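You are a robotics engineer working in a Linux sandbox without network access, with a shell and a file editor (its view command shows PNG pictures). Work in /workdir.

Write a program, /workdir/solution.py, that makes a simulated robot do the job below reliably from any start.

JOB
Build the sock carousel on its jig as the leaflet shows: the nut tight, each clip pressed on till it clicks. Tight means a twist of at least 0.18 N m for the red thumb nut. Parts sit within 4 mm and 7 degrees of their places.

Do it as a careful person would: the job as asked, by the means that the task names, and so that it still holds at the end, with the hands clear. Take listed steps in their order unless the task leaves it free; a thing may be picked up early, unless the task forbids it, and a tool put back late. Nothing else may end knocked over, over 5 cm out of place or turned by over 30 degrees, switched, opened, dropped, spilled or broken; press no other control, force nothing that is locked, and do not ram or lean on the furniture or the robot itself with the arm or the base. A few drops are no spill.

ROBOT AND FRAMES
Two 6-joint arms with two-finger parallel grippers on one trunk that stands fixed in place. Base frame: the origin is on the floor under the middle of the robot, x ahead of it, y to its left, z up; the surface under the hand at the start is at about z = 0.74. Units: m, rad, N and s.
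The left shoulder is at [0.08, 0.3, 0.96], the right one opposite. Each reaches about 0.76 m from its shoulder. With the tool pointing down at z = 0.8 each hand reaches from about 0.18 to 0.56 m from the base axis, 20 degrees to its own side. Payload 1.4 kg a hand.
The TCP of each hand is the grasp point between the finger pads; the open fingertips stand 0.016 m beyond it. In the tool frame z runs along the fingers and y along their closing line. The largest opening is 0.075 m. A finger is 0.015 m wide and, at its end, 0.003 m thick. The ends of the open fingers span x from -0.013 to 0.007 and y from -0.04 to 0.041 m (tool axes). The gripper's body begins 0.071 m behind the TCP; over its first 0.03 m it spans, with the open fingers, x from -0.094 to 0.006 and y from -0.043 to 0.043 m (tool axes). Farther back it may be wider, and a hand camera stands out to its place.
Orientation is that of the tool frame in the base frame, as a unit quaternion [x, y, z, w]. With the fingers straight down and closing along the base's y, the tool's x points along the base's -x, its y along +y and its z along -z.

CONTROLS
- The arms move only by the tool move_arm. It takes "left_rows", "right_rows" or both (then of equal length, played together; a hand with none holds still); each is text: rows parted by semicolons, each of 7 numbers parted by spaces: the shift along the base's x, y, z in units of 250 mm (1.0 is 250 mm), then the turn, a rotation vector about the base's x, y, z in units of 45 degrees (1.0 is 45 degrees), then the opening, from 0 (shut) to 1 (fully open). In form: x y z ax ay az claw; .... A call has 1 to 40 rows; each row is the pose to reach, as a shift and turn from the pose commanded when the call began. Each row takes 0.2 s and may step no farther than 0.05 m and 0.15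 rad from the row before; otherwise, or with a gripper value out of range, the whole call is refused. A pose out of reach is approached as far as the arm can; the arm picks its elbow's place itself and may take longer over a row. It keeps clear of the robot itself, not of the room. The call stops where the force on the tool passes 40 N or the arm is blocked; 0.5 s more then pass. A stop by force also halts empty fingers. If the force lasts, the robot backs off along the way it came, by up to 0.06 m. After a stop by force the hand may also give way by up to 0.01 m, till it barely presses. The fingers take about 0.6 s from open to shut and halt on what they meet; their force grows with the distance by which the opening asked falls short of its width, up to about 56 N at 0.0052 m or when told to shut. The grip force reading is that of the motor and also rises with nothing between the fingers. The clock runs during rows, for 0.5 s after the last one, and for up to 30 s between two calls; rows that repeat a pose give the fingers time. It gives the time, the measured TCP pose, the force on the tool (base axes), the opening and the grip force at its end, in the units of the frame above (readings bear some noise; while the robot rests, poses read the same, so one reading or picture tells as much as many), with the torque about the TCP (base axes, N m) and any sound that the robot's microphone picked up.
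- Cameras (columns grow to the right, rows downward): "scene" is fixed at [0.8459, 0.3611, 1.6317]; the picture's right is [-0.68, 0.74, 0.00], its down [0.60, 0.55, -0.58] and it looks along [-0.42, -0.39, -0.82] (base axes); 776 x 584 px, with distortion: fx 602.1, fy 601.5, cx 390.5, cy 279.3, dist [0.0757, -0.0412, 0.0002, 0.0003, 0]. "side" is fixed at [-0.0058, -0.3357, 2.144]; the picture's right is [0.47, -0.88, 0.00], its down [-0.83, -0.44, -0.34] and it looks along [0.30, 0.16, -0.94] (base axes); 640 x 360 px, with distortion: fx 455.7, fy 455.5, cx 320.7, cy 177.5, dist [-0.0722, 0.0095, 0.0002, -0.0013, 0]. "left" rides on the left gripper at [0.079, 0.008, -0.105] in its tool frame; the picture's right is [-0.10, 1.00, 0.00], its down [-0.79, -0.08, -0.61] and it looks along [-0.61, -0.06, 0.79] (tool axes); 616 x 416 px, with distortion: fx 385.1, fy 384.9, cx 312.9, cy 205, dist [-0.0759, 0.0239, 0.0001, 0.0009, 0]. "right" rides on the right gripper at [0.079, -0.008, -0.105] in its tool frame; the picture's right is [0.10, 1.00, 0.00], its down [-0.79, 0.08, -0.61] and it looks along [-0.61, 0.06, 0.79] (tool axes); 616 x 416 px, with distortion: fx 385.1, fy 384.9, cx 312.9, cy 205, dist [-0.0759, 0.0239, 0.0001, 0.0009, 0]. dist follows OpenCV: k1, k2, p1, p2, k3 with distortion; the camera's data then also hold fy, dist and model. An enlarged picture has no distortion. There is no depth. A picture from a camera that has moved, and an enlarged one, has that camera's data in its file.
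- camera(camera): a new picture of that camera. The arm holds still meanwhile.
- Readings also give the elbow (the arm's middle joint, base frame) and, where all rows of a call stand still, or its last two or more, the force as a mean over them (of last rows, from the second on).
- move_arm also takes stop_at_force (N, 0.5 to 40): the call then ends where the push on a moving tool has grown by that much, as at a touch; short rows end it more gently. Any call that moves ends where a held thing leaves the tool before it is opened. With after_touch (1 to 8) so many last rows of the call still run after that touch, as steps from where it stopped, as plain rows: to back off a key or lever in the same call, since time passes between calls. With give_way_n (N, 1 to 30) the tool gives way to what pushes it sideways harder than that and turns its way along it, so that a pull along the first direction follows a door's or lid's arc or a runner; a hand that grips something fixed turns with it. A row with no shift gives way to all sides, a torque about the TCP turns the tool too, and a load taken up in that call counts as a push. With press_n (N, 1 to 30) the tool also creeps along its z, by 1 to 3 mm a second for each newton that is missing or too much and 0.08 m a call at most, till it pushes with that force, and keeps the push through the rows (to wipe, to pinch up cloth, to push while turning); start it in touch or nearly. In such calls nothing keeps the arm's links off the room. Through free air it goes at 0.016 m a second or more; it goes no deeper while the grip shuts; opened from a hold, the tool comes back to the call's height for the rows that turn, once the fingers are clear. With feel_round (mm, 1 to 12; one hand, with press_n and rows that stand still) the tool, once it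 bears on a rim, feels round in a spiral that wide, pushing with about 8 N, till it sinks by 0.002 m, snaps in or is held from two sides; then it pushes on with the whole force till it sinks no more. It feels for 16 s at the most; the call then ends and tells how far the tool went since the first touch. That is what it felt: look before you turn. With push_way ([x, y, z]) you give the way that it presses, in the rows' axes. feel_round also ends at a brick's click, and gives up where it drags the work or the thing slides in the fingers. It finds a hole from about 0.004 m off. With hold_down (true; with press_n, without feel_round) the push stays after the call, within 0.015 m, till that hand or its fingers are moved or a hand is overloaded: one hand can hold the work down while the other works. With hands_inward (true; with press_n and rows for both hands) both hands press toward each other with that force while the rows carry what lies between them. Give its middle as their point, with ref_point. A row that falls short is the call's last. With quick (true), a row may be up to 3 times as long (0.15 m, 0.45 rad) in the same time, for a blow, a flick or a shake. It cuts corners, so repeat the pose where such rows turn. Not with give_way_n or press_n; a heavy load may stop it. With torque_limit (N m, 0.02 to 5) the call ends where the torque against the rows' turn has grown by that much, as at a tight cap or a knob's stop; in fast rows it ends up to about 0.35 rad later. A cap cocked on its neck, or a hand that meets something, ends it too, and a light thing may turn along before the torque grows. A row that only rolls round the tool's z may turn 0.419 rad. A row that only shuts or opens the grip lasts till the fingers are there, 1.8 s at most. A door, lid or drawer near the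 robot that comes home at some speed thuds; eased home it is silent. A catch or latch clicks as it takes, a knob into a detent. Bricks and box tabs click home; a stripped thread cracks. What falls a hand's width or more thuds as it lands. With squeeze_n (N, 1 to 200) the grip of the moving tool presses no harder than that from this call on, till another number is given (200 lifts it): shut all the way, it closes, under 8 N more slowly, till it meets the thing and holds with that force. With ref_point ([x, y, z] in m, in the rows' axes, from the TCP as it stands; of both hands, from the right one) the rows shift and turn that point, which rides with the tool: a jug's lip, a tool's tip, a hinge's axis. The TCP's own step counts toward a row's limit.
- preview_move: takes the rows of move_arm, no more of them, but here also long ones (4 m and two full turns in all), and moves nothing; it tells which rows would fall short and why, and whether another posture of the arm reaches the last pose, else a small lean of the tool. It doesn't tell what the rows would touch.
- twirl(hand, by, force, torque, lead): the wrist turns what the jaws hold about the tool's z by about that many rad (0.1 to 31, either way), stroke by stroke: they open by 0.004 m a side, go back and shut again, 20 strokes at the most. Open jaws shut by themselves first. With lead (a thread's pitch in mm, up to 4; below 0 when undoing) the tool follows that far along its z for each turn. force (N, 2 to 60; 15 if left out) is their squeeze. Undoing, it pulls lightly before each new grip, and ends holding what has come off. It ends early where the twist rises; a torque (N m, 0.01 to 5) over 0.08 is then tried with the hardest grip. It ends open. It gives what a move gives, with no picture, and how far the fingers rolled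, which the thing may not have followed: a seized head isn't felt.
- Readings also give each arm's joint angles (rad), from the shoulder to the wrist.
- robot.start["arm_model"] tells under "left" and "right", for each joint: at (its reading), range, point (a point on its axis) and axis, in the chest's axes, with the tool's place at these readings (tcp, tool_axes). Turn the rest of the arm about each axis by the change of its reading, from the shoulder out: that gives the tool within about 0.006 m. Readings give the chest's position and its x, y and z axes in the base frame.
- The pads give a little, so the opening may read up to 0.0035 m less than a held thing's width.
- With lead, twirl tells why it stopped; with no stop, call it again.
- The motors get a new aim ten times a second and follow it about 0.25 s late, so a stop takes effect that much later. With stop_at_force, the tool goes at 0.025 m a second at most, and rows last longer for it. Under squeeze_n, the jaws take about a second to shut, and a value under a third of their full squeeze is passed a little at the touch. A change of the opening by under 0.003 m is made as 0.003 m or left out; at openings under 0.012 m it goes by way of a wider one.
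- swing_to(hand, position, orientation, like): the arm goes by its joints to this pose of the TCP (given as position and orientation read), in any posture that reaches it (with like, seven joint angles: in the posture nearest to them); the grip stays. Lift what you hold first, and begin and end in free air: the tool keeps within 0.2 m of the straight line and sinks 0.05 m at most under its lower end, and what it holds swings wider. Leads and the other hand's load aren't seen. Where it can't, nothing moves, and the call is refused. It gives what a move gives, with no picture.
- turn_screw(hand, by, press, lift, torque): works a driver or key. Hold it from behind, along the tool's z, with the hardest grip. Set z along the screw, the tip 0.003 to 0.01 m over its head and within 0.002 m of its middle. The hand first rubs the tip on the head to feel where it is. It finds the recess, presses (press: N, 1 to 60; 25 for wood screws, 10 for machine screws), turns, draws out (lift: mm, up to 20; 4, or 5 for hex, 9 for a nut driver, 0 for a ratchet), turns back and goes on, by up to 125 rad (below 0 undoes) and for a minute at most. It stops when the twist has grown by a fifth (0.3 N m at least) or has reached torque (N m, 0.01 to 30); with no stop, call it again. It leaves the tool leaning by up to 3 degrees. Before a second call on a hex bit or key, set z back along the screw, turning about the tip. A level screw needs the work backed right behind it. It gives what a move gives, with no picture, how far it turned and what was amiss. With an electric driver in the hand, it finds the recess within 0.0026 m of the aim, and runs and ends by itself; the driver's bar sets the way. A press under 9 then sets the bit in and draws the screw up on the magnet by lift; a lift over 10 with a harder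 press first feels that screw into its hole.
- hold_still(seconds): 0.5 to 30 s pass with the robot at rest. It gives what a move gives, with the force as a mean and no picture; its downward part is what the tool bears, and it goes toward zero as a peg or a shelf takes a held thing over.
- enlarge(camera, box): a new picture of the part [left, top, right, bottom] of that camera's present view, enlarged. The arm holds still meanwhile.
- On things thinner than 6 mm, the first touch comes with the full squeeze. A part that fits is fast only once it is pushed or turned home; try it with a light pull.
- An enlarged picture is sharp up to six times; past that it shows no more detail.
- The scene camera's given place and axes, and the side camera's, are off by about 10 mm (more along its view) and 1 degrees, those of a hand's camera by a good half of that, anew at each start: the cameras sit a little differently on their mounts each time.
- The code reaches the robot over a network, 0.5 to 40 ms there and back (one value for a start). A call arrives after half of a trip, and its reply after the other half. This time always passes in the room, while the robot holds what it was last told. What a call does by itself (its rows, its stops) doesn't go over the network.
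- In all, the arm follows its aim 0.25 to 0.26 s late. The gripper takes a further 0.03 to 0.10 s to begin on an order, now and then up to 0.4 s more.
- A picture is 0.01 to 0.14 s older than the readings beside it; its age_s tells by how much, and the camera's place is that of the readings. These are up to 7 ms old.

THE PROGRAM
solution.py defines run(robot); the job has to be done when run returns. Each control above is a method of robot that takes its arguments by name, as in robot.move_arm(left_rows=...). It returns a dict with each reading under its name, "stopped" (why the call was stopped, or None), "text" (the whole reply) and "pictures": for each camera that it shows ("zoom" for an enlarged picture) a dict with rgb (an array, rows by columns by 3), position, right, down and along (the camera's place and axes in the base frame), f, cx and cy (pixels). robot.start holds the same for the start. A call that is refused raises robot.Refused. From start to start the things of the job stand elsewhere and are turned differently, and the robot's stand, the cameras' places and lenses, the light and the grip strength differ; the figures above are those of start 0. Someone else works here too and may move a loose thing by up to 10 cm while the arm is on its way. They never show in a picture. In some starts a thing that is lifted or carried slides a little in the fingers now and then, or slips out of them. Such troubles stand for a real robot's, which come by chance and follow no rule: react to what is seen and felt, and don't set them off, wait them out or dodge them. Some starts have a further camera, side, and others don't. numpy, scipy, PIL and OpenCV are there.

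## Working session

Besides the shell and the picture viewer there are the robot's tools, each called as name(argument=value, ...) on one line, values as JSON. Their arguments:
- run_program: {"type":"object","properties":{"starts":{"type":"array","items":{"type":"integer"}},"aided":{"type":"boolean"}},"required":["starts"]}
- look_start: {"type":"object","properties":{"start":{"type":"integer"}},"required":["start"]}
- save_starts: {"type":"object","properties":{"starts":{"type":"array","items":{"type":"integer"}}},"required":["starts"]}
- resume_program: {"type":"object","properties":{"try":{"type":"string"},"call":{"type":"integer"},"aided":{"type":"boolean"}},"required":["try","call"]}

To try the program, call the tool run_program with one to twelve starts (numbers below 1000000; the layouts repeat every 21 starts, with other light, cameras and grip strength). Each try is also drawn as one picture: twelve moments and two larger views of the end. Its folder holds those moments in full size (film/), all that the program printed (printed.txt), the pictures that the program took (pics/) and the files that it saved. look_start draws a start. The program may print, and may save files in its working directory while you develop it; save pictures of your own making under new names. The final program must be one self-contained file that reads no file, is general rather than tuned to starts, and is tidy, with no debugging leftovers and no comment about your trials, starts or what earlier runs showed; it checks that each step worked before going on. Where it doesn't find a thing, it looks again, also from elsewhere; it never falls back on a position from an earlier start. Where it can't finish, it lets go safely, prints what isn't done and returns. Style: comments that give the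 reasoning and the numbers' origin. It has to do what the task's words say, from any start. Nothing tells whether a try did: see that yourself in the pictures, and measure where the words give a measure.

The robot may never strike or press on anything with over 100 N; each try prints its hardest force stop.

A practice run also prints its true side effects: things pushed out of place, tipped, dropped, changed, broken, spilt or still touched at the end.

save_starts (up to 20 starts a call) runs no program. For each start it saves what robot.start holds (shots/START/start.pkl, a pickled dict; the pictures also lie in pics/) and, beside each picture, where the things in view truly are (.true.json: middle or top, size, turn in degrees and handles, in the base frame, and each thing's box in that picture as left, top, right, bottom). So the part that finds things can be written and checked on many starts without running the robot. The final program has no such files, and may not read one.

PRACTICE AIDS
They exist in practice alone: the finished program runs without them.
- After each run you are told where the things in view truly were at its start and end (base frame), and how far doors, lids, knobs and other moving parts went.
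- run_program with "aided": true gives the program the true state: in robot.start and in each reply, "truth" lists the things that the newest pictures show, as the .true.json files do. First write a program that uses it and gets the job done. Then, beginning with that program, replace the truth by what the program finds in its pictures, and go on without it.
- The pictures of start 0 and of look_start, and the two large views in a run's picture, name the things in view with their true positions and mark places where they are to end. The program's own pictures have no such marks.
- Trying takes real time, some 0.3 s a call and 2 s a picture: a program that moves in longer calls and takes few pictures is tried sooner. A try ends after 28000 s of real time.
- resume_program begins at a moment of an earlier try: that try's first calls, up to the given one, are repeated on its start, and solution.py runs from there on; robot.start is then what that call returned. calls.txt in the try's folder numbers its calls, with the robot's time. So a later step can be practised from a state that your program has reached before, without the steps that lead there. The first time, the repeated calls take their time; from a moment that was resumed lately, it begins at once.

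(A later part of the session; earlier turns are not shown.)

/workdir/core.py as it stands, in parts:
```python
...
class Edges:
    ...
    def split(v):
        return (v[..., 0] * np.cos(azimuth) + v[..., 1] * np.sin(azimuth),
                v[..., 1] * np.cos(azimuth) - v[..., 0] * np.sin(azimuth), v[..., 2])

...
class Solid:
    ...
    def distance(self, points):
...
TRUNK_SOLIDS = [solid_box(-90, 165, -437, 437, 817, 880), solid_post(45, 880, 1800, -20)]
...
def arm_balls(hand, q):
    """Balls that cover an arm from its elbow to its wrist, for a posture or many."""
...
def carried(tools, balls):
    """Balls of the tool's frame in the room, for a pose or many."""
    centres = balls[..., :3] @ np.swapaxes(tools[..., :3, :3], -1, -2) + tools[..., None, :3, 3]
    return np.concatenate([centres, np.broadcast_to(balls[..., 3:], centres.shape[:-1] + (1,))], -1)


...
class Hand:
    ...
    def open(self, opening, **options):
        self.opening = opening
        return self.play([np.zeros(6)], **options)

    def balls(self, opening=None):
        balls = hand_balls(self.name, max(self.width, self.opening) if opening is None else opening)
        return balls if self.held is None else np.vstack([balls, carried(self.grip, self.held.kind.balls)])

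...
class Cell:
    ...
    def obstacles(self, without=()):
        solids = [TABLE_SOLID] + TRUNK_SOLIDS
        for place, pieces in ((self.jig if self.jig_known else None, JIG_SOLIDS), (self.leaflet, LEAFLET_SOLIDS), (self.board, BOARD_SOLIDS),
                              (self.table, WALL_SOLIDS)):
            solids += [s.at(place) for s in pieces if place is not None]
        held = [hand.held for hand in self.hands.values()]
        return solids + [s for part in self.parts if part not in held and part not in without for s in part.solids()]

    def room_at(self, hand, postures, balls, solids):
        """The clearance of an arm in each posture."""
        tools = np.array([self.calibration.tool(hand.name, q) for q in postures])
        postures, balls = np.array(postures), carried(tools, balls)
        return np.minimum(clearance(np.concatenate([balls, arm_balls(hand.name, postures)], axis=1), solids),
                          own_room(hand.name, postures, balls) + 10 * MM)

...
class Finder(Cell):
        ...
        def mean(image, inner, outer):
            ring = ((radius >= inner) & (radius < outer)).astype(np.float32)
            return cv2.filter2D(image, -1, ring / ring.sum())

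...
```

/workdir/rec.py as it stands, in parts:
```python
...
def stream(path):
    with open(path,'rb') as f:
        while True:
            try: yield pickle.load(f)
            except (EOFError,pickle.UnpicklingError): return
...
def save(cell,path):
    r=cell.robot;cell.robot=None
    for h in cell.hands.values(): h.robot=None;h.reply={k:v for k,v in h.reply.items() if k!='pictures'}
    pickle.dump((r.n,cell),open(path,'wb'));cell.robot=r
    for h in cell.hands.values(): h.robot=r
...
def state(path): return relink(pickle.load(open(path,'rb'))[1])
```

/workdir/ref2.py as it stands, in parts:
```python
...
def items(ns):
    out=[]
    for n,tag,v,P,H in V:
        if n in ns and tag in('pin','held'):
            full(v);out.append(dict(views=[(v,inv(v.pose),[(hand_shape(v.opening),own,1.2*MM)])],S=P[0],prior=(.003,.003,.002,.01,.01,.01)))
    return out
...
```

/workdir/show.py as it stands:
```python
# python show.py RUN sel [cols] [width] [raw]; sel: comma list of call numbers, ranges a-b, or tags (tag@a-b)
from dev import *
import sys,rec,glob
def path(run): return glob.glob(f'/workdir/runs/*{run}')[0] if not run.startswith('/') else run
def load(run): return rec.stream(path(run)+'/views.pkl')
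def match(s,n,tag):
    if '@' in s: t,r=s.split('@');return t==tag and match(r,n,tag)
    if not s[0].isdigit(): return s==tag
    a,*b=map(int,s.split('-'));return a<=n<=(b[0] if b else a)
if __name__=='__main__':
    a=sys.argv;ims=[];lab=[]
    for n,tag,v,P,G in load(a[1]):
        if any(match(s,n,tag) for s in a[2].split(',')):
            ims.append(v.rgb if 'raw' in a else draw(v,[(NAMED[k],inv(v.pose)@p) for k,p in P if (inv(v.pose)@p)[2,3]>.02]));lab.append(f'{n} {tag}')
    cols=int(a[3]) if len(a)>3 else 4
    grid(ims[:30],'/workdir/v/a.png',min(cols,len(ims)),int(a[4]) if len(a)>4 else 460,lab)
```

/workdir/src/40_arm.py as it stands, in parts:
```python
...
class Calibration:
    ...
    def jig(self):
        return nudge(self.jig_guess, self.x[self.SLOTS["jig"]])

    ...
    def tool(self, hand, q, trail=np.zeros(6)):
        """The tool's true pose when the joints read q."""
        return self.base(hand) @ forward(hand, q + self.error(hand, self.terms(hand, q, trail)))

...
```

```bash
cd /workdir && cat src/30_view.py | sed -n 1,223p
```

```text
# ---------------------------------------------------------------- pictures and edge fitting

class View:
    """A picture without distortion. The camera's frame has x right, y down, z along the view."""

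    def __init__(self, picture, camera=None):
        self.camera, self.q, self.terms = camera, None, None
        self.rgb = np.ascontiguousarray(picture["rgb"])
        self.f, self.centre = picture["f"], np.array([picture["cx"], picture["cy"]])
        if "dist" in picture:
            k = np.array([[self.f, 0, self.centre[0]], [0, picture["fy"], self.centre[1]], [0, 0, 1]])
            even = k.copy()
            even[1, 1] = self.f
            maps = cv2.initUndistortRectifyMap(k, np.array(picture["dist"], float), None, even,
                                               self.rgb.shape[1::-1], cv2.CV_32FC1)
            self.rgb = cv2.remap(self.rgb, *maps, cv2.INTER_CUBIC, borderMode=cv2.BORDER_REPLICATE)
        axes = np.array([picture["right"], picture["down"], picture["along"]]).T
        self.given = pose(picture["position"], Rotation.from_matrix(axes).as_matrix())
        self.pose = self.given
        self.size = np.array(self.rgb.shape[1::-1])
        # On a log scale an edge is as strong in shadow as in light. Colour counts more than
        # brightness, since shadows have edges in brightness alone.
        r, g, b = np.log(cv2.GaussianBlur(self.rgb.astype(np.float32), (0, 0), 0.8) + 12).transpose(2, 0, 1)
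        self.tones = np.dstack([(r + g + b) / 3, 1.2 * (r - g), 0.9 * (r + g) / 2 - 0.9 * b])
        self.known_slopes = {}

    def slopes(self, blur):
        """The tones' slopes along x and y, and their products, from which a step's height in any direction follows."""
        if blur not in self.known_slopes:
            image = cv2.GaussianBlur(self.tones, (0, 0), 0.8 * blur)
            dx, dy = (cv2.Sobel(image, -1, *d) * (blur / 4) for d in ((1, 0), (0, 1)))
            self.known_slopes = {blur: (dx, dy, np.dstack([np.einsum("ijk,ijk->ij", a, b) for a, b in ((dx, dx), (dx, dy), (dy, dy))]))}
        return self.known_slopes[blur]

    def balance(self):
        """The colour cast, as the commonest tint of what is seen of the grey table."""
        uv = self.project(grid_of(np.arange(0.25, 0.65, 0.01), np.arange(-0.5, 0.6, 0.01), [TABLE]))
        light, *tint = sample(self.tones, uv[self.inside(uv)][:, None])[:, 0].T
        tint = np.array(tint).T[(light > np.log(70)) & (np.abs(tint).max(axis=0) < 0.45)]
        if len(tint) < 50:
            return np.zeros(3, np.float32)
        middle = np.median(tint, axis=0)
        for width in (0.15, 0.1, 0.06):
            weight = np.exp(-((tint - middle) ** 2).sum(axis=1) / width ** 2) + 1e-9
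            middle = weight @ tint / weight.sum()
        return np.r_[0, middle].astype(np.float32)

    def without_picture(self):
        return SimpleNamespace(camera=self.camera, q=self.q, terms=self.terms, given=self.given)

    def reaches(self, point, widths):
        """Search widths given in mm at a point, as pixels."""
        scale = self.f / norm(point - self.pose[:3, 3])
        return [max(3, int(width * MM * scale)) for width in widths]

    def pixels(self, points):
        """Pixels of points given in the camera's frame."""
        return points[..., :2] / np.maximum(points[..., 2:], 1e-3) * self.f + self.centre

    def project(self, points):
        return self.pixels(apply(inv(self.pose), points))

    def inside(self, uv, margin=0):
        return np.all((uv >= margin) & (uv <= self.size - 1 - margin), axis=-1)

    def rays(self, uv):
        xy = (np.asarray(uv, float) - self.centre) / self.f
        return np.concatenate([xy, np.ones_like(xy[..., :1])], axis=-1) @ self.pose[:3, :3].T

    def on_level(self, uv, z):
        rays = self.rays(uv)
        return self.pose[:3, 3] + rays * (z - self.pose[2, 3]) / rays[..., 2:]


def sample(image, uv):
    uv = np.asarray(uv, np.float32)
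    flat = uv.reshape(len(uv), -1, 2)
    out = cv2.remap(image, flat[..., 0], flat[..., 1], cv2.INTER_LINEAR, borderMode=cv2.BORDER_REPLICATE)
    return out.reshape(uv.shape[:-1] + image.shape[2:])


class Edges:
    """Points on the visible edges of a shape, and the steps in the picture that lie near them.

    seen is the shape's pose in the camera's frame; blockers are (shape, pose in that frame,
    margin) of things that may stand in the way."""

    def __init__(self, view, shape, seen, blockers=(), spacing=5.0):
        self.view = view
        eye = inv(seen)[:3, 3]
        a, b = shape.corners[shape.edges].transpose(1, 0, 2)
        facing = np.einsum("ekj,ej->ek", shape.normals, eye - a) > 0
        outline = facing[:, 0] != facing[:, 1]
        shown = np.flatnonzero(outline | (shape.sharp & facing.any(axis=1)))
        ua, ub = view.pixels(apply(seen, a[shown])), view.pixels(apply(seen, b[shown]))
        ends = np.cumsum(np.minimum(np.linalg.norm(ub - ua, axis=1), 2000.0))
        at = np.arange(spacing / 2, ends[-1], spacing)
        k = np.searchsorted(ends, at)
        starts = np.r_[0, ends[:-1]]
        share = (at - starts[k]) / (ends[k] - starts[k])
        edge = shown[k]
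        points = a[edge] + share[:, None] * (b - a)[edge]
        along = (ub - ua)[k] / np.linalg.norm((ub - ua)[k], axis=1, keepdims=True)
        keep = view.inside(view.pixels(apply(seen, points)), 4)
        keep[keep] = ~shape.hides(eye, points[keep], -0.08 * MM)
        for other, where, margin in blockers:
            back = inv(where)
            keep[keep] = ~other.hides(back[:3, 3], apply(back @ seen, points[keep]), margin)
        self.edge, self.share, self.points = edge[keep], share[keep], points[keep]
        self.outline = outline[self.edge]
        self.along = along[keep]
        self.across = self.along[:, ::-1] * [-1, 1]
        self.uv = view.pixels(apply(seen, self.points))
        # On the silhouette, the side on which the thing lies (1 or -1 along across); elsewhere 0.
        self.inward, self.tint = np.zeros(len(self)), shape.tint
        if shape.tint is not None:
            aside = np.c_[self.across, 0 * self.inward] * 0.6 * MM
            for side in (1, -1):
                self.inward += side * shape.hides(eye, apply(inv(seen), 2 * (apply(seen, self.points) + side * aside)))

    def __len__(self):
        return len(self.points)

    def search(self, reach):
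        """Finds the three strongest steps within reach pixels across each point's edge."""
        steps = np.arange(-reach - 2, reach + 3)
        uv = (self.uv[:, None, None] + steps[:, None, None] * self.across[:, None, None]
              + np.array([-1.5, 0, 1.5])[:, None] * self.along[:, None, None])
        strip = sample(self.view.tones, uv).mean(axis=2)
        slope = np.linalg.norm(strip[:, 2:] - strip[:, :-2], axis=2)
        if self.tint is not None:
            # On the silhouette only a step into the thing's colour counts, not a shadow or a highlight.
            rise = (strip[:, 2:] - strip[:, :-2]) @ self.tint * self.inward[:, None]
            slope = np.where(self.inward[:, None] != 0, np.minimum(slope, 2.5 * np.maximum(rise, 0)), slope)
        before, here, after = slope[:, :-2], slope[:, 1:-1], slope[:, 2:]
        peaks = np.where((here >= before) & (here > after), here, 0)
        best = np.argsort(-peaks, axis=1)[:, :3]
        before, here, after, peaks = (np.take_along_axis(v, best, 1) for v in (before, here, after, peaks))
        fine = np.clip(0.5 * (after - before) / np.maximum(2 * here - before - after, 1e-9), -0.5, 0.5)
        self.found = (self.uv * self.across).sum(axis=1)[:, None] + best - reach + fine
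        # Grain makes steps of up to about 0.03; one of 0.15 is a sure edge.
        self.strength = np.clip((peaks - 0.03) / 0.12, 0, 1)
        return self

    def offsets(self, seen):
        return (self.view.pixels(apply(seen, self.points)) * self.across).sum(axis=1)

    def match(self, seen, width):
        """Each point's distance to its likeliest step, and the weight that it deserves."""
        miss = self.found - self.offsets(seen)[:, None]
        weight = self.strength / (1 + (miss / width) ** 2) ** 2
        best = weight.argmax(axis=1)[:, None]
        return np.take_along_axis(miss, best, 1)[:, 0], np.take_along_axis(weight, best, 1)[:, 0]

    def best_move(self, moves, rates, blur):
        """The move that lays most points on steps running their way, and a score up to 1.
        rates tells how far each point goes in the picture for each of a move's numbers."""
        pick = slice(None, None, len(self) // 300 + 1)
        uv = self.uv[pick, None] + moves @ rates[pick]
        dx, dy, products = self.view.slopes(blur)
        xx, xy, yy = sample(products, uv).transpose(2, 0, 1)
        nx, ny = self.across[pick].T[:, :, None]
        across = np.maximum(xx * nx * nx + 2 * xy * nx * ny + yy * ny * ny, 0)
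        fit = np.sqrt(across) - 0.7 * np.sqrt(np.maximum(xx + yy - across, 0))
        if self.tint is not None:
            inward, tint = self.inward[pick, None], self.tint.astype(np.float32)
            rise = (sample(dx @ tint, uv) * nx + sample(dy @ tint, uv) * ny) * inward
            fit = np.where(inward != 0, np.minimum(fit, 2.5 * rise), fit)
        score = (np.clip(fit, -0.05, 0.2) * self.view.inside(uv)).mean(axis=0) / 0.2
        return moves[score.argmax()], score.max()

    def best_shift(self, reach):
        """The best shift in the picture, up to reach pixels."""
        coarse = max(1, int(reach / 20))
        steps = np.arange(-reach, reach + 1, coarse)
        return self.best_move(grid_of(steps, steps), np.tile(np.eye(2), (len(self), 1, 1)), coarse)


def search_edges(view, shape, place, blockers, moves, step):
    """Tries a lattice of small moves, step metres apart, where a fit might stick half way."""
    seen = place(np.zeros(moves.shape[1]))
    edges = Edges(view, shape, seen, blockers, 2.5)
    if len(edges) < 8:
        return 0 * moves[0], 0.0
    rates = np.stack([view.pixels(apply(place(s), edges.points)) - edges.uv for s in np.eye(moves.shape[1]) * 1e-5], 1) * 1e5
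    return edges.best_move(moves, rates, max(1, round(0.6 * step * view.f / norm(seen[:3, 3]))))


def fit_edges(targets, spread, schedule=(12, 6, 3), spacing=5.0):
    """Finds the parameters that lay shapes on the edges of pictures.

    A target is (view, shape, place, blockers), where place(v) is the shape's pose in the
    camera's frame for parameters v. spread is the standard deviation of each parameter before
    the pictures were seen, or their covariance. schedule lists the search widths in pixels.
    Returns v, its covariance and, for each target, the share of edge points that were matched."""
    spread = np.asarray(spread, float)
    prior = np.linalg.inv(spread) if spread.ndim == 2 else np.diag(spread ** -2)
    v = np.zeros(len(prior))
    steps = np.eye(len(v)) * 1e-5
    info, scores = prior, [0.0] * len(targets)
    for reach in schedule:
        sets = []
        for k, (view, shape, place, blockers) in enumerate(targets):
            seen = place(v)
            edges = Edges(view, shape, seen, blockers, max(spacing, reach / 2))
            scores[k] = 0.0
            if len(edges) >= 8:
                here = edges.offsets(seen)
                rates = np.array([edges.offsets(place(v + s)) - here for s in steps]).T * 1e5
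                sets.append((k, edges.search(reach), place, rates))
        for width in np.maximum(reach * np.array([0.7, 0.5, 0.35, 0.25]), 0.9):
            info, pull = prior.copy(), -prior @ v
            for k, edges, place, rates in sets:
                miss, weight = edges.match(place(v), width)
                scores[k] = float(weight.mean())
                # Neighbouring points share their errors: they count as good to 1.5 widths each.
                weight = weight / (1.5 * width) ** 2
                info += rates.T @ (rates * weight[:, None])
                pull += rates.T @ (miss * weight)
            v = v + np.linalg.solve(info, pull)
    return v, np.linalg.inv(info), scores
```

```bash
cd /workdir && cat > t1.py <<'E'
from dev import *
import rec
for n,name,kw,out in rec.stream('runs/026_start18/log.pkl'):
    if n in (143,150): print(n,name,kw,out['text'][:700],out['right_position'])
c=rec.state('runs/026_start3/trouble135.pkl');h=c.hands['left']
print(h.tool[:3]/1, c.jig[:3,3], h.q)
b=h.balls();sol=c.obstacles()
print(c.room_at(h,[h.q],b,sol))
B=carried(h.tool,b)
for k,s in enumerate(sol):
    d=(s.distance(B[:,:3])-B[:,3]);
    if d.min()<.02: print(k,s.place[:3,3],s.half,d.min(),d.argmin(),len(b))
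print(h.held.place[:3], h.grip)
E
OMP_NUM_THREADS=1 python t1.py; sed -n 1,60p src/40_arm.py
```

```text
143 move_arm {'right_rows': '-0.009075 0.062749 -0.075880 -0.051773 -0.002453 -0.005367 0.389033'} time: 258.6
left_position: [0.2535, 0.4328, 1.0496]
left_orientation: [-0.296, 0.94, 0.054, 0.163]
left_wrist_force: [0.3, 0.8, -0.5]
left_torque: [0.01, 0.0, 0.0]
left_grip_width: 0.0
left_gripper_force: 42.2
left_joint angles: [-0.597, -0.253, 0.0, 1.763, 1.286, 1.581, 0.012]
left_elbow: [0.022, 0.2739, 1.2159]
right_position: [0.184, -0.4325, 0.7832]
right_orientation: [0.75, 0.578, 0.186, -0.26]
right_wrist_force: [0.2, -1.5, -0.8]
right_torque: [0.03, 0.02, 0.03]
right_grip_width: 0.0291
right_gripper_force: 0.0
right_joint angles: [-1.161, 0.714, 0.0, 2.073, 0.97, 1.347, 0.595]
right_elbow: [0.137, -0.4771, 1.1591]
right hand out of reach, approached as far as the arm can: row 1 (row 1 [0.184, -0.4325, 0.7832]
150 move_arm {'right_rows': '0.007152 0.060029 -0.072331 -0.026773 0.003674 -0.016867 0.335700'} time: 271.7
left_position: [0.2535, 0.4328, 1.0497]
left_orientation: [-0.296, 0.939, 0.054, 0.164]
left_wrist_force: [-0.2, -0.4, 0.2]
left_torque: [0.01, -0.01, 0.0]
left_grip_width: 0.0
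left_gripper_force: 43.6
left_joint angles: [-0.597, -0.255, 0.0, 1.763, 1.286, 1.581, 0.01]
left_elbow: [0.022, 0.2739, 1.2159]
right_position: [0.1816, -0.4339, 0.7831]
right_orientation: [0.746, 0.583, 0.194, -0.259]
right_wrist_force: [0.2, -1.9, -1.8]
right_torque: [0.09, -0.01, 0.04]
right_grip_width: 0.025
right_gripper_force: 0.1
right_joint angles: [-1.173, 0.723, 0.0, 2.066, 0.976, 1.344, 0.567]
right_elbow: [0.1351, -0.4789, 1.1582]
right hand out of reach, approached as far as the arm can: row  [0.1816, -0.4339, 0.7831]
[[ 0.829  0.528  0.186  0.317]
 [ 0.512 -0.849  0.128  0.045]
 [ 0.226 -0.011 -0.974  0.803]] [0.465 0.051 0.82 ] [ 0.994  0.537  1.934  0.679  1.771 -1.605]
[0.008]
3 [0.465 0.051 0.814] [0.13  0.13  0.006] 0.00872603089282334 89 487
4 [0.465 0.051 0.774] [0.117 0.117 0.034] 0.019695416648652028 5 487
[[ 0.032  0.999 -0.01   0.32 ]
 [-0.999  0.032 -0.008  0.095]
 [-0.008  0.01   1.     0.739]] [[-0.488  0.846  0.214  0.021]
 [ 0.866  0.5    0.    -0.045]
 [-0.107  0.185 -0.977  0.035]
 [ 0.     0.     0.     1.   ]]


# ---------------------------------------------------------------- the arms and their calibration

SIDE = {"left": 1, "right": -1}
# Joint ranges, link lengths and offsets are those of robot.start["arm_model"].
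LOW = np.array([-2.583, -1.536, 0.035, -1.536, 0.035, -2.059])
HIGH = np.array([3.019, 2.059, 3.054, 1.536, 3.107, 2.059])
UPRIGHT = np.array([0, 0, 1, 1, 1, 0]) * np.pi / 2
UPPER_ARM, FOREARM, FOREARM_KINK = 0.264, np.hypot(0.245, 0.06), np.arctan2(0.06, 0.245)
WRIST, TOOL_LENGTH, TOOL_OFFSET = 0.074, 0.1663, 0.044
DOWN = np.diag([-1.0, 1.0, -1.0])
# A hand's camera in its tool frame, as the pictures' data give it.
MOUNT = {"left": twist(np.array([78.75, 7.95, -105.1, -495.8, -547.0, 1602.3]) * MM),
         "right": twist(np.array([79.4, -8.1, -104.8, -534.2, -484.0, 1415.9]) * MM)}


def arm_base(hand):
    return np.array([0.06, 0.3 * SIDE[hand], 0.96])


def chain(hand, q):
    """The tool's pose, and a point on each joint's axis and that axis, at joint angles q."""
    s = SIDE[hand]
    out = np.array([np.cos(q[0]), -s * np.sin(q[0]), 0])
    side = np.array([-out[1], out[0], 0])

    def lean(angle):
        return np.sin(angle) * out + np.cos(angle) * Z

    pitch = q[1] + q[2] + q[3]
    ahead, wrist_axis = lean(pitch), lean(pitch - np.pi / 2)
    shoulder = arm_base(hand) + 0.02 * out
    elbow = shoulder + UPPER_ARM * lean(q[1])
    knuckle = elbow + FOREARM * lean(q[1] + q[2] - FOREARM_KINK)
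    wrist = knuckle + WRIST * ahead
    swing, roll = s * (q[4] - np.pi / 2), -s * q[5]
    z = np.cos(swing) * ahead + np.sin(swing) * side
    across = np.cos(swing) * side - np.sin(swing) * ahead
    x = -np.cos(roll) * wrist_axis + np.sin(roll) * across
    y = np.sin(roll) * wrist_axis + np.cos(roll) * across
    tool = pose(wrist + TOOL_LENGTH * z + TOOL_OFFSET * x, np.array([x, y, z]).T)
    return (tool, np.array([arm_base(hand), shoulder, elbow, knuckle, wrist, wrist]),
            np.array([-s * Z, side, side, side, s * wrist_axis, -s * z]))


def forward(hand, q):
    return chain(hand, q)[0]


def inverse(hand, tool):
    """The joint angles for a tool pose, or for many, elbow up; NaN where the arm is too short."""
    s = SIDE[hand]
    x, z = tool[..., :3, 0], tool[..., :3, 2]
    wrist = tool[..., :3, 3] - TOOL_LENGTH * z - TOOL_OFFSET * x - arm_base(hand)
    azimuth = np.arctan2(wrist[..., 1], wrist[..., 0])

    def split(v):
        return (v[..., 0] * np.cos(azimuth) + v[..., 1] * np.sin(azimuth),
                v[..., 1] * np.cos(azimuth) - v[..., 0] * np.sin(azimuth), v[..., 2])
```

```bash
cd /workdir && cat > t1.py <<'E'
from dev import *
import rec,glob
for n,name,kw,out in rec.stream('runs/026_start18/log.pkl'):
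    if n in (143,): print(out['text'][out['text'].index('right hand out'):], {k:v for k,v in out.items() if 'left' not in k and 'right' not in k and k!='text'})
seen=set()
for f in sorted(glob.glob('runs/*/log.pkl')):
    try:
      for r in rec.stream(f):
        if isinstance(r,tuple) and len(r)==4 and 'out of reach' in r[3].get('text',''):
            t=r[3]['text'];print(f[5:16],r[0],t[t.index('out of reach')+45:][:170].replace('\n',' '))
    except Exception as e: pass
c=rec.state('runs/026_start18/trouble143.pkl');h=c.hands['right']
print(h.tool[:3], h.read[:3],h.q)
B=carried(h.read,h.balls())
for T,nm in ((h.read,'read'),(h.tool,'true')):
  B=carried(T,h.balls());d=TRUNK_SOLIDS[0].distance(B[:,:3])-B[:,3];print(nm,d.min(),h.balls()[d.argmin()]*1000,B[d.argmin()])
A=arm_balls('right',h.q);print(TRUNK_SOLIDS[0].distance(A[:,:3])-A[:,3])
E
OMP_NUM_THREADS=1 python t1.py | cut -c1-900 | head -50
```

```text
right hand out of reach, approached as far as the arm can: row 1 (row 1: the arm would meet the robot's body; short by 0.005 m and 0.0 rad)
right joints allow a turn about the tool's z of: [0.349, -2.793]
chest position: [0.0002, 0.0001, 0.9601]
chest axes: [[1.0, 0.0, 0.0], [0.0, 1.0, 0.0], [0.0, 0.0, 1.0]] {'stopped': None, 'time': 258.6, 'chest position': [0.0002, 0.0001, 0.9601], 'chest axes': [[1.0, 0.0, 0.0], [0.0, 1.0, 0.0], [0.0, 0.0, 1.0]]}
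026_start18 143 n: row 1 (row 1: the arm would meet the robot's body; short by 0.005 m and 0.0 rad) right joints allow a turn about the tool's z of: [0.349, -2.793] chest position: [0.00
026_start18 150 n: row 1 (row 1: the arm would meet the robot's body; short by 0.004 m and 0.0 rad) right joints allow a turn about the tool's z of: [0.349, -2.793] chest position: [0.00
[[ 0.209  0.978 -0.018  0.178]
 [ 0.794 -0.159  0.587 -0.432]
 [ 0.571 -0.137 -0.809  0.779]] [[ 0.262  0.965 -0.022  0.184]
 [ 0.771 -0.196  0.606 -0.432]
 [ 0.58  -0.175 -0.795  0.783]] [-1.161  0.715  2.073  0.97   1.347  0.596]
read 0.0039489389723872 [  6.2 -28.4 -27.2   0. ] [ 0.159 -0.439  0.813  0.   ]
true 0.006826906179864538 [  6.2  -32.35 -36.6    0.  ] [ 0.149 -0.444  0.817  0.   ]
[0.242 0.207 0.176 0.154 0.143 0.146 0.091 0.122]
```

```bash
cd /workdir && python show.py 026_start1 seen@122-141,pin@125,pin@144 3 560 && cat mk.py | head -40
```

```text
# true scenes: surveyed fixtures + true parts
from sc import *
KK={'car':ARM,'cla':DISC,'red':NUT,'yel':YELLOW,'blu':BLUE}
L=pickle.load(open('layout.pkl','rb'));out={}
for s in range(20):
    c=rec.state(S[s if s in S else 9]);old=c.parts;c.parts=[];c.calibration.sightings=[]
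    if s not in S:
        jig,leaf,board=L[s];j=np.round((jig-[.015,0,0])/.05)*.05+[.015,0,0];d=pose((j-c.jig[:3,3])*[1,1,0]);print(s,j)
        c.calibration.jig_guess=d@c.calibration.jig_guess;c.table=d@c.table;c.leaflet=pose((j-jig)*[1,1,0])@leaf;old=[]
    c.board=c.table@shift(-.0205,-.289)
    for t in T[s]:
        k=KK[t['name'][:3]];x,y,z=t['centre']
        if k in CLIPS:
            R=rot(Z*t['yaw']*DEG)@rot(Y*t['tilt']*DEG)@(rot(Z*np.pi/2) if t['tilt']==91 else np.eye(3))
            p=pose((x,y,z),R)@pose(-k.middle);low=apply(p,k.shape.corners)[:,2].min()
            if t['tilt'] in(91,93): p[2,3]+=(TABLE if low<TABLE+.006 else TABLE+.012)-low
        else: p=on_table(x,y,t['yaw']*DEG)@k.rests[0]
        c.parts.append(Part(k,p))
    c.parts+=[p for p in old if p.kind is BLUE and all(norm(p.middle-q.middle)>.021 for q in c.parts if q.kind is BLUE)][:1]
    for h in c.hands.values(): h.q=Cell.PARKED.copy()
    out[s]=c
pickle.dump(out,open('scenes.pkl','wb'))
(sorted((t['tilt']) for s in T for t in T[s] if t['name'][:3] in('yel','blu')))
```

View /workdir/v/a.png

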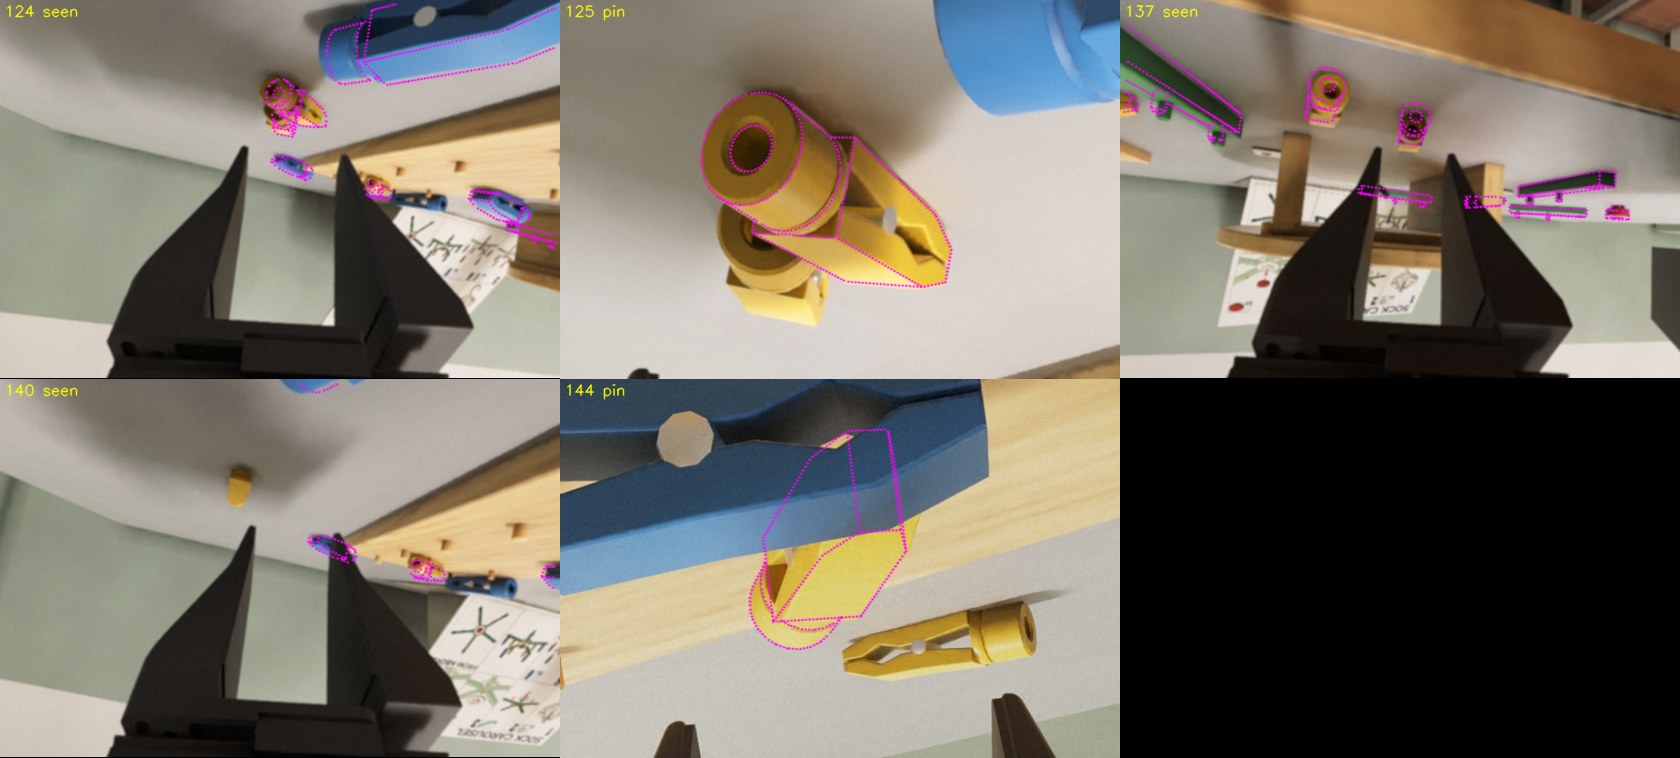

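```bash
cd /workdir && awk '$1>=90 && $1<=122' runs/024_start0/trace.txt | cut -c1-150 | head -40; echo; awk '$1>=378 && $1<=400' runs/024_start18/trace.txt | cut -c1-150 | head -34
```

```text
90 take [-0.8 -1.  -0.6 -6.3  1.9  2.6] 0.013 55.8 [-0.3 -1.9  0.7]
95 held 0.29 0.56 [-0.7 -0.2  0.   0.1 -0.1 -0. ] 12.9
95 target 0.47 842 [-0.6  0.5  0.8] [0. 0.]
96 tap [0. 0.] [-0.4 -0.7] -4.193 3.1
97 more [ 0.2 -0.5] -8.393 1.4
101 target 0.73 185 [-0.9  0.2  0.1] [0.1 0.2]
101 arm 0.326 0.983 [-2.2 -0.1  0. ]
101 step arm sim 155 wall 213 cpu 18
101 plan arm True 0.284 left -48 [14.9  0.1 16.3] 0.03 [538.4 335.6 749.7] [ 487.5 -100.2  820. ]
105 seen [4, 1, 1, 5, 4]
106 pin [0.5 0.4] 1.0 1.0
110 take [-1.2  0.3 -0.9  1.   2.7 -1.6] 0.013 55.9 [-0.7  0.2  0.6]
115 held 0.31 0.39 [ 3.3  0.1 -0.4  0.4 14.8 -0. ] 12.7
115 target 0.35 902 [ 0.1 -1.5  0.4] [0. 0.]
118 held 0.35 0.35 [-0.5 -0.3 -0.4  0.7  0.6 -0.6] 12.7
118 target 0.36 900 [-0.  -1.9  0.4] [0. 0.]
119 tap [0. 0.] [0.9 0.1] 5.528 1.2
120 more [ 0.8 -0. ] 5.325 4.8
121 tap [-3.   0.2] [-4.2  2. ] 3.438 1.4
122 more [-3.8  1.4] 3.926 5.3

380 held 0.43 0.55 [ 0.9 -0.1 -1.8  0.4  6.9  0.6] 10.9
380 target 0.58 327 [ 0.8  0.9 -0.3] [0. 0.]
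383 held 0.55 0.55 [-0.1  0.   0.   0.  -0.3  0.1] 10.9
383 target 0.51 356 [1.3 0.5 0.1] [0. 0.]
384 tap [-1.8  3.1] [-1.   0.9] 0.918 2.4
385 tap [0.  0.2] [-1.5  0.9] 0.495 2.6
386 tap [0.  0.2] [-0.4  1.3] -0.224 0.6
387 more [-0.7  0.8] -5.092 3.4
388 push [ 0.1  0.2 -0.5  0.1 -0.1  0.1] [0.  1.  6.8] 10.9 
389 push [ 0.2  0.2 -0.7  0.1 -0.1  0.1] [ 0.6  0.5 10.9] 10.9 
390 push [ 0.3  0.2 -1.2  0.1 -0.2  0.1] [-0.3  0.5 13.1] 10.9 
391 push [ 0.2  0.2 -1.5  0.2 -0.4  0.1] [-0.5 -0.6 16.7] 10.9 
392 push [ 0.2  0.2 -1.8  0.2 -0.4  0.1] [-2.1 -1.2 18.6] 10.9 
393 push [ 0.6  0.4 -2.1  0.3 -0.6  0.2] [-2.3 -1.9 23.4] 10.9 
394 push [ 0.7  0.2 -2.5  0.2 -0.7  0.2] [-3.6 -2.4 24.1] 10.9 
395 push [ 0.4  0.4 -3.7  0.2 -0.3  0.4] [-3.6 -2.3 27.7] 10.9 
396 push [-0.1  0.2 -6.1  0.1 -0.   0.4] [-5.1 -2.2 29.5] 10.9 
398 TROUBLE a yellow clip doesn't click
398 step yellow clip sim 680 wall 1122 cpu 43
400 held 0.49 0.49 [-0.2 -0.  -0.2 -0.  -1.1  0.2] 10.9
```

```bash
cd /workdir && python show.py 024_start0 held@95-135,target@95-135 3 500 && cp v/a.png v/b.png && python show.py 024_start18 held@378-400,target@378-400 3 500 && python -c "
from PIL import Image
a=Image.open('v/b.png');b=Image.open('v/a.png');m=Image.new('RGB',(max(a.width,b.width),a.height+b.height));m.paste(a,(0,0));m.paste(b,(0,a.height));m.save('v/a.png')"
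```

```text
(no output)
```

View /workdir/v/a.png

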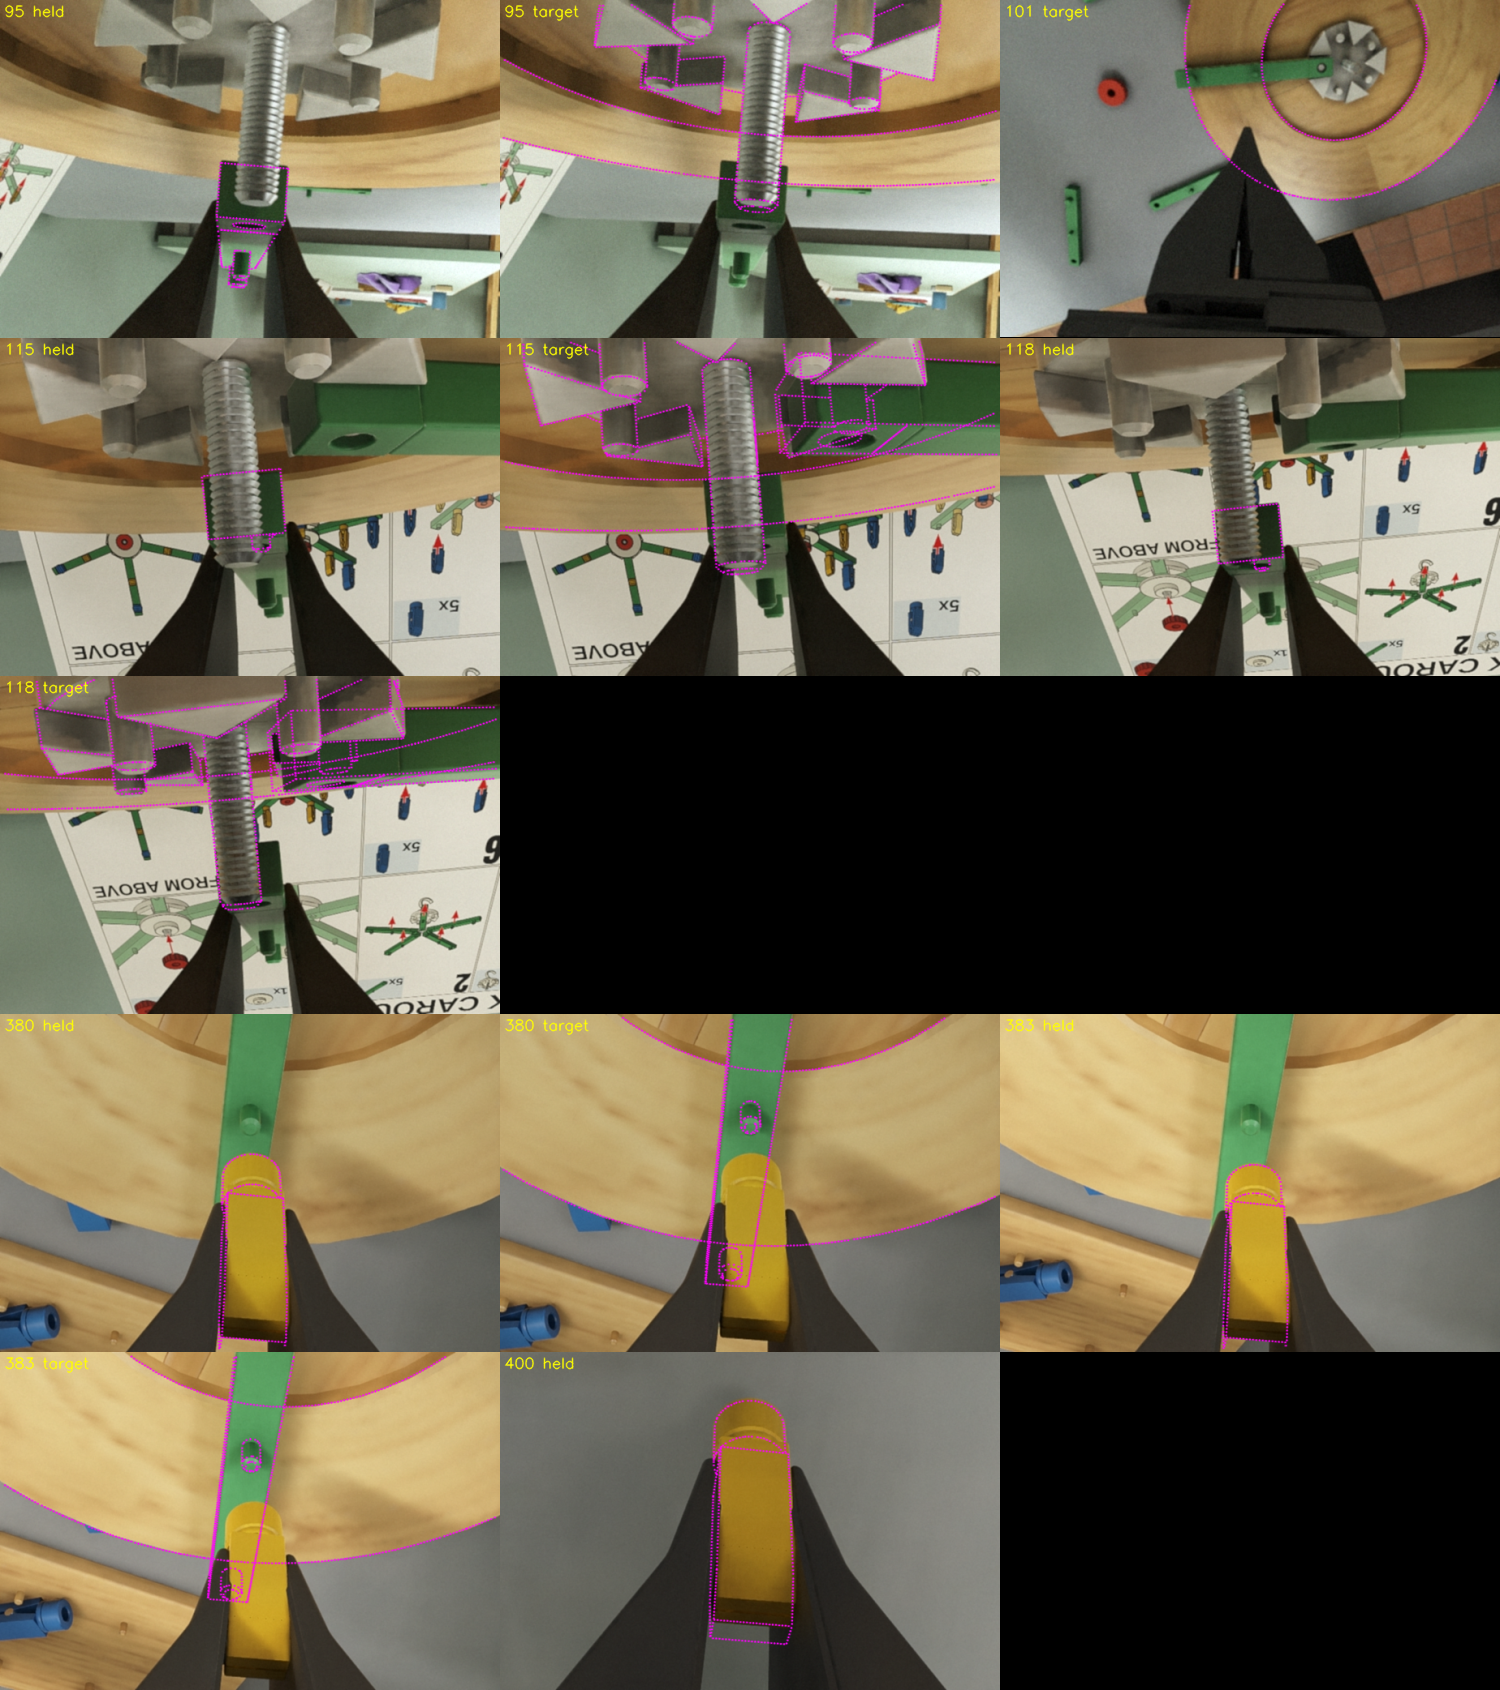

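```bash
cd /workdir && python - <<'E'
import glob,re,numpy as np
rows=[]
for f in sorted(glob.glob('runs/02[46]*/trace.txt')):
    kind=None;n=0
    for l in open(f):
        w=l.split()
        if len(w)>2 and w[1]=='plan': kind=w[2];n=0;pl=l
        if len(w)>2 and w[1]=='held':
            v=[float(x) for x in re.findall(r'-?\d+\.?\d*',l)];n+=1
            rows.append((f[5:16],kind,n,v,pl))
print(len(rows))
for k in('arm','clamp','red','yellow','blue'):
    a=np.array([r[3] for r in rows if r[1]==k and r[2]==1]);print(k,len(a),'score',np.percentile(a[:,2],[5,25,50]).round(2),'mean',a[:,3:9].mean(0).round(1),'sd',a[:,3:9].std(0).round(1))
for r in rows:
    if abs(r[3][7])>3.5: print(r[0],r[1],r[2],r[3],r[4][10:70])
E
```

```text
84
arm 29 score [0.32 0.56 0.64] mean [ 0.1  0.2 -0.2 -0.2  0.8  0. ] sd [1.2 0.3 0.8 0.6 3.2 0.5]
clamp 2 score [0.42 0.42 0.42] mean [-0.2 -0.  -0.1 -0.2 -0.5  0.2] sd [0.9 0.  0.6 0.3 0.6 0.2]Traceback (most recent call last):
  File "<stdin>", line 13, in <module>
IndexError: too many indices for array: array is 1-dimensional, but 2 were indexed
```

```bash
cd /workdir && python - <<'E'
import glob,re,numpy as np
rows=[]
for f in sorted(glob.glob('runs/02[46]*/trace.txt')):
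    kind=None;n=0
    for l in open(f):
        w=l.split()
        if len(w)>2 and w[1]=='plan': kind=w[2];n=0;pl=l
        if len(w)>2 and w[1]=='held':
            v=[float(x) for x in re.findall(r'-?\d+\.?\d*',l)];n+=1
            rows.append((f[5:16],kind,n,v,pl))
for k in('thumb','yellow','blue'):
    a=np.array([r[3] for r in rows if r[1]==k and r[2]==1]);print(k,len(a),'score',np.percentile(a[:,2],[5,25,50]).round(2),'mean',a[:,3:9].mean(0).round(1),'sd',a[:,3:9].std(0).round(1))
for r in rows:
    if abs(r[3][7])>3 or r[3][2]<.4: print(r[0],r[1],r[2],r[3],r[4][10:60])
E
```

```text
thumb 3 score [0.54 0.6  0.66] mean [-0.8  0.1 -0.2  0.1 -0.5  0.3] sd [0.5 0.1 0.3 0.2 0.2 0.2]
yellow 25 score [0.42 0.46 0.53] mean [ 0.6 -0.1  0.3 -0.2  0.3 -0. ] sd [1.5 0.2 1.2 0.9 2.1 0.6]
blue 16 score [0.47 0.49 0.55] mean [ 1.7 -0.1  1.6  0.3  1.5  0.1] sd [3.1 0.3 2.3 0.9 4.9 0.7]
024_start0/ arm 1 [115.0, 0.31, 0.39, 3.3, 0.1, -0.4, 0.4, 14.8, -0.0, 12.7] rm True 0.284 left -48 [14.9  0.1 16.3] 0.03 [538.
024_start0/ arm 2 [118.0, 0.35, 0.35, -0.5, -0.3, -0.4, 0.7, 0.6, -0.6, 12.7] rm True 0.284 left -48 [14.9  0.1 16.3] 0.03 [538.
024_start0/ arm 3 [143.0, 0.41, 0.57, -4.9, 0.1, 3.5, -0.6, -15.5, -0.2, 12.7] rm True 0.284 left -48 [14.9  0.1 16.3] 0.03 [538.
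024_start1/ arm 1 [106.0, 0.11, 0.64, 0.1, 0.5, -2.9, -1.0, 7.5, 0.5, 13.0] m True 0.0 left 0 [22.5 -0.  16.9] 0.03 [488.6 538
024_start13 thumb 2 [251.0, 0.55, 0.55, 0.9, 0.0, 0.2, -0.1, 3.6, -0.1, 25.2] humb nut True 0.0 right 0 [-0.2  0.4 21.9] 0.044 [
024_start18 arm 1 [149.0, 0.64, 0.64, 1.6, 0.4, -1.0, -0.1, 4.3, 0.1, 13.1] rm True 0.469 left 30 [34.4  0.  17. ] 0.03 [228.8
024_start18 arm 1 [208.0, 0.71, 0.71, -0.3, 0.3, -0.5, 0.5, -3.1, 0.1, 13.1] rm True 0.612 left -6 [22.6  0.  17.5] 0.03 [515.6
024_start18 yellow 1 [380.0, 0.43, 0.55, 0.9, -0.1, -1.8, 0.4, 6.9, 0.6, 10.9] ellow clip True 0.003 right -6 [-0.5  0.  33.5] 0.
024_start8/ arm 1 [167.0, 0.23, 0.23, 0.5, -0.3, 0.2, 0.5, 0.4, -0.1, 13.0] rm True 0.94 left -48 [29.1  0.  16.3] 0.03 [536.5
026_start1/ blue 1 [94.0, 0.33, 0.47, 9.8, 0.1, 7.4, -0.7, 17.8, 1.1, 14.0] ue clip 0.243 left [-42.  15.   0.] 15.1 35.652 [6
026_start1/ arm 1 [114.0, 0.28, 0.28, 2.0, 0.5, 1.0, -0.6, 0.3, 1.5, 3.8] rm 0.616 left [12.  0.  0.] 5.0 21.0 [301.5 227.4 
026_start1/ blue 1 [158.0, 0.08, 0.53, 7.1, 0.0, 5.2, 0.3, -4.6, 0.3, 14.6] lue clip 2.584 left [-48.  15.  24.] 15.1 39.313 [
026_start15 blue 1 [126.0, 0.19, 0.63, 2.5, -0.1, 2.4, 0.5, -4.8, -0.4, 13.7] lue clip 1.3 right [-48. -30.  -8.] 15.1 43.349 [6
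026_start18 yellow 1 [128.0, 0.34, 0.52, 3.4, -0.4, -1.6, 2.5, 5.4, 0.3, 11.2] ellow clip 0.558 right [18. 15.  8.] 11.5 29.177 [
026_start6/ blue 1 [120.0, 0.32, 0.56, 3.0, -0.8, 4.9, 2.0, 4.6, -0.1, 14.1] lue clip 1.719 right [ -6. -15.  24.] 15.1 35.313 
```

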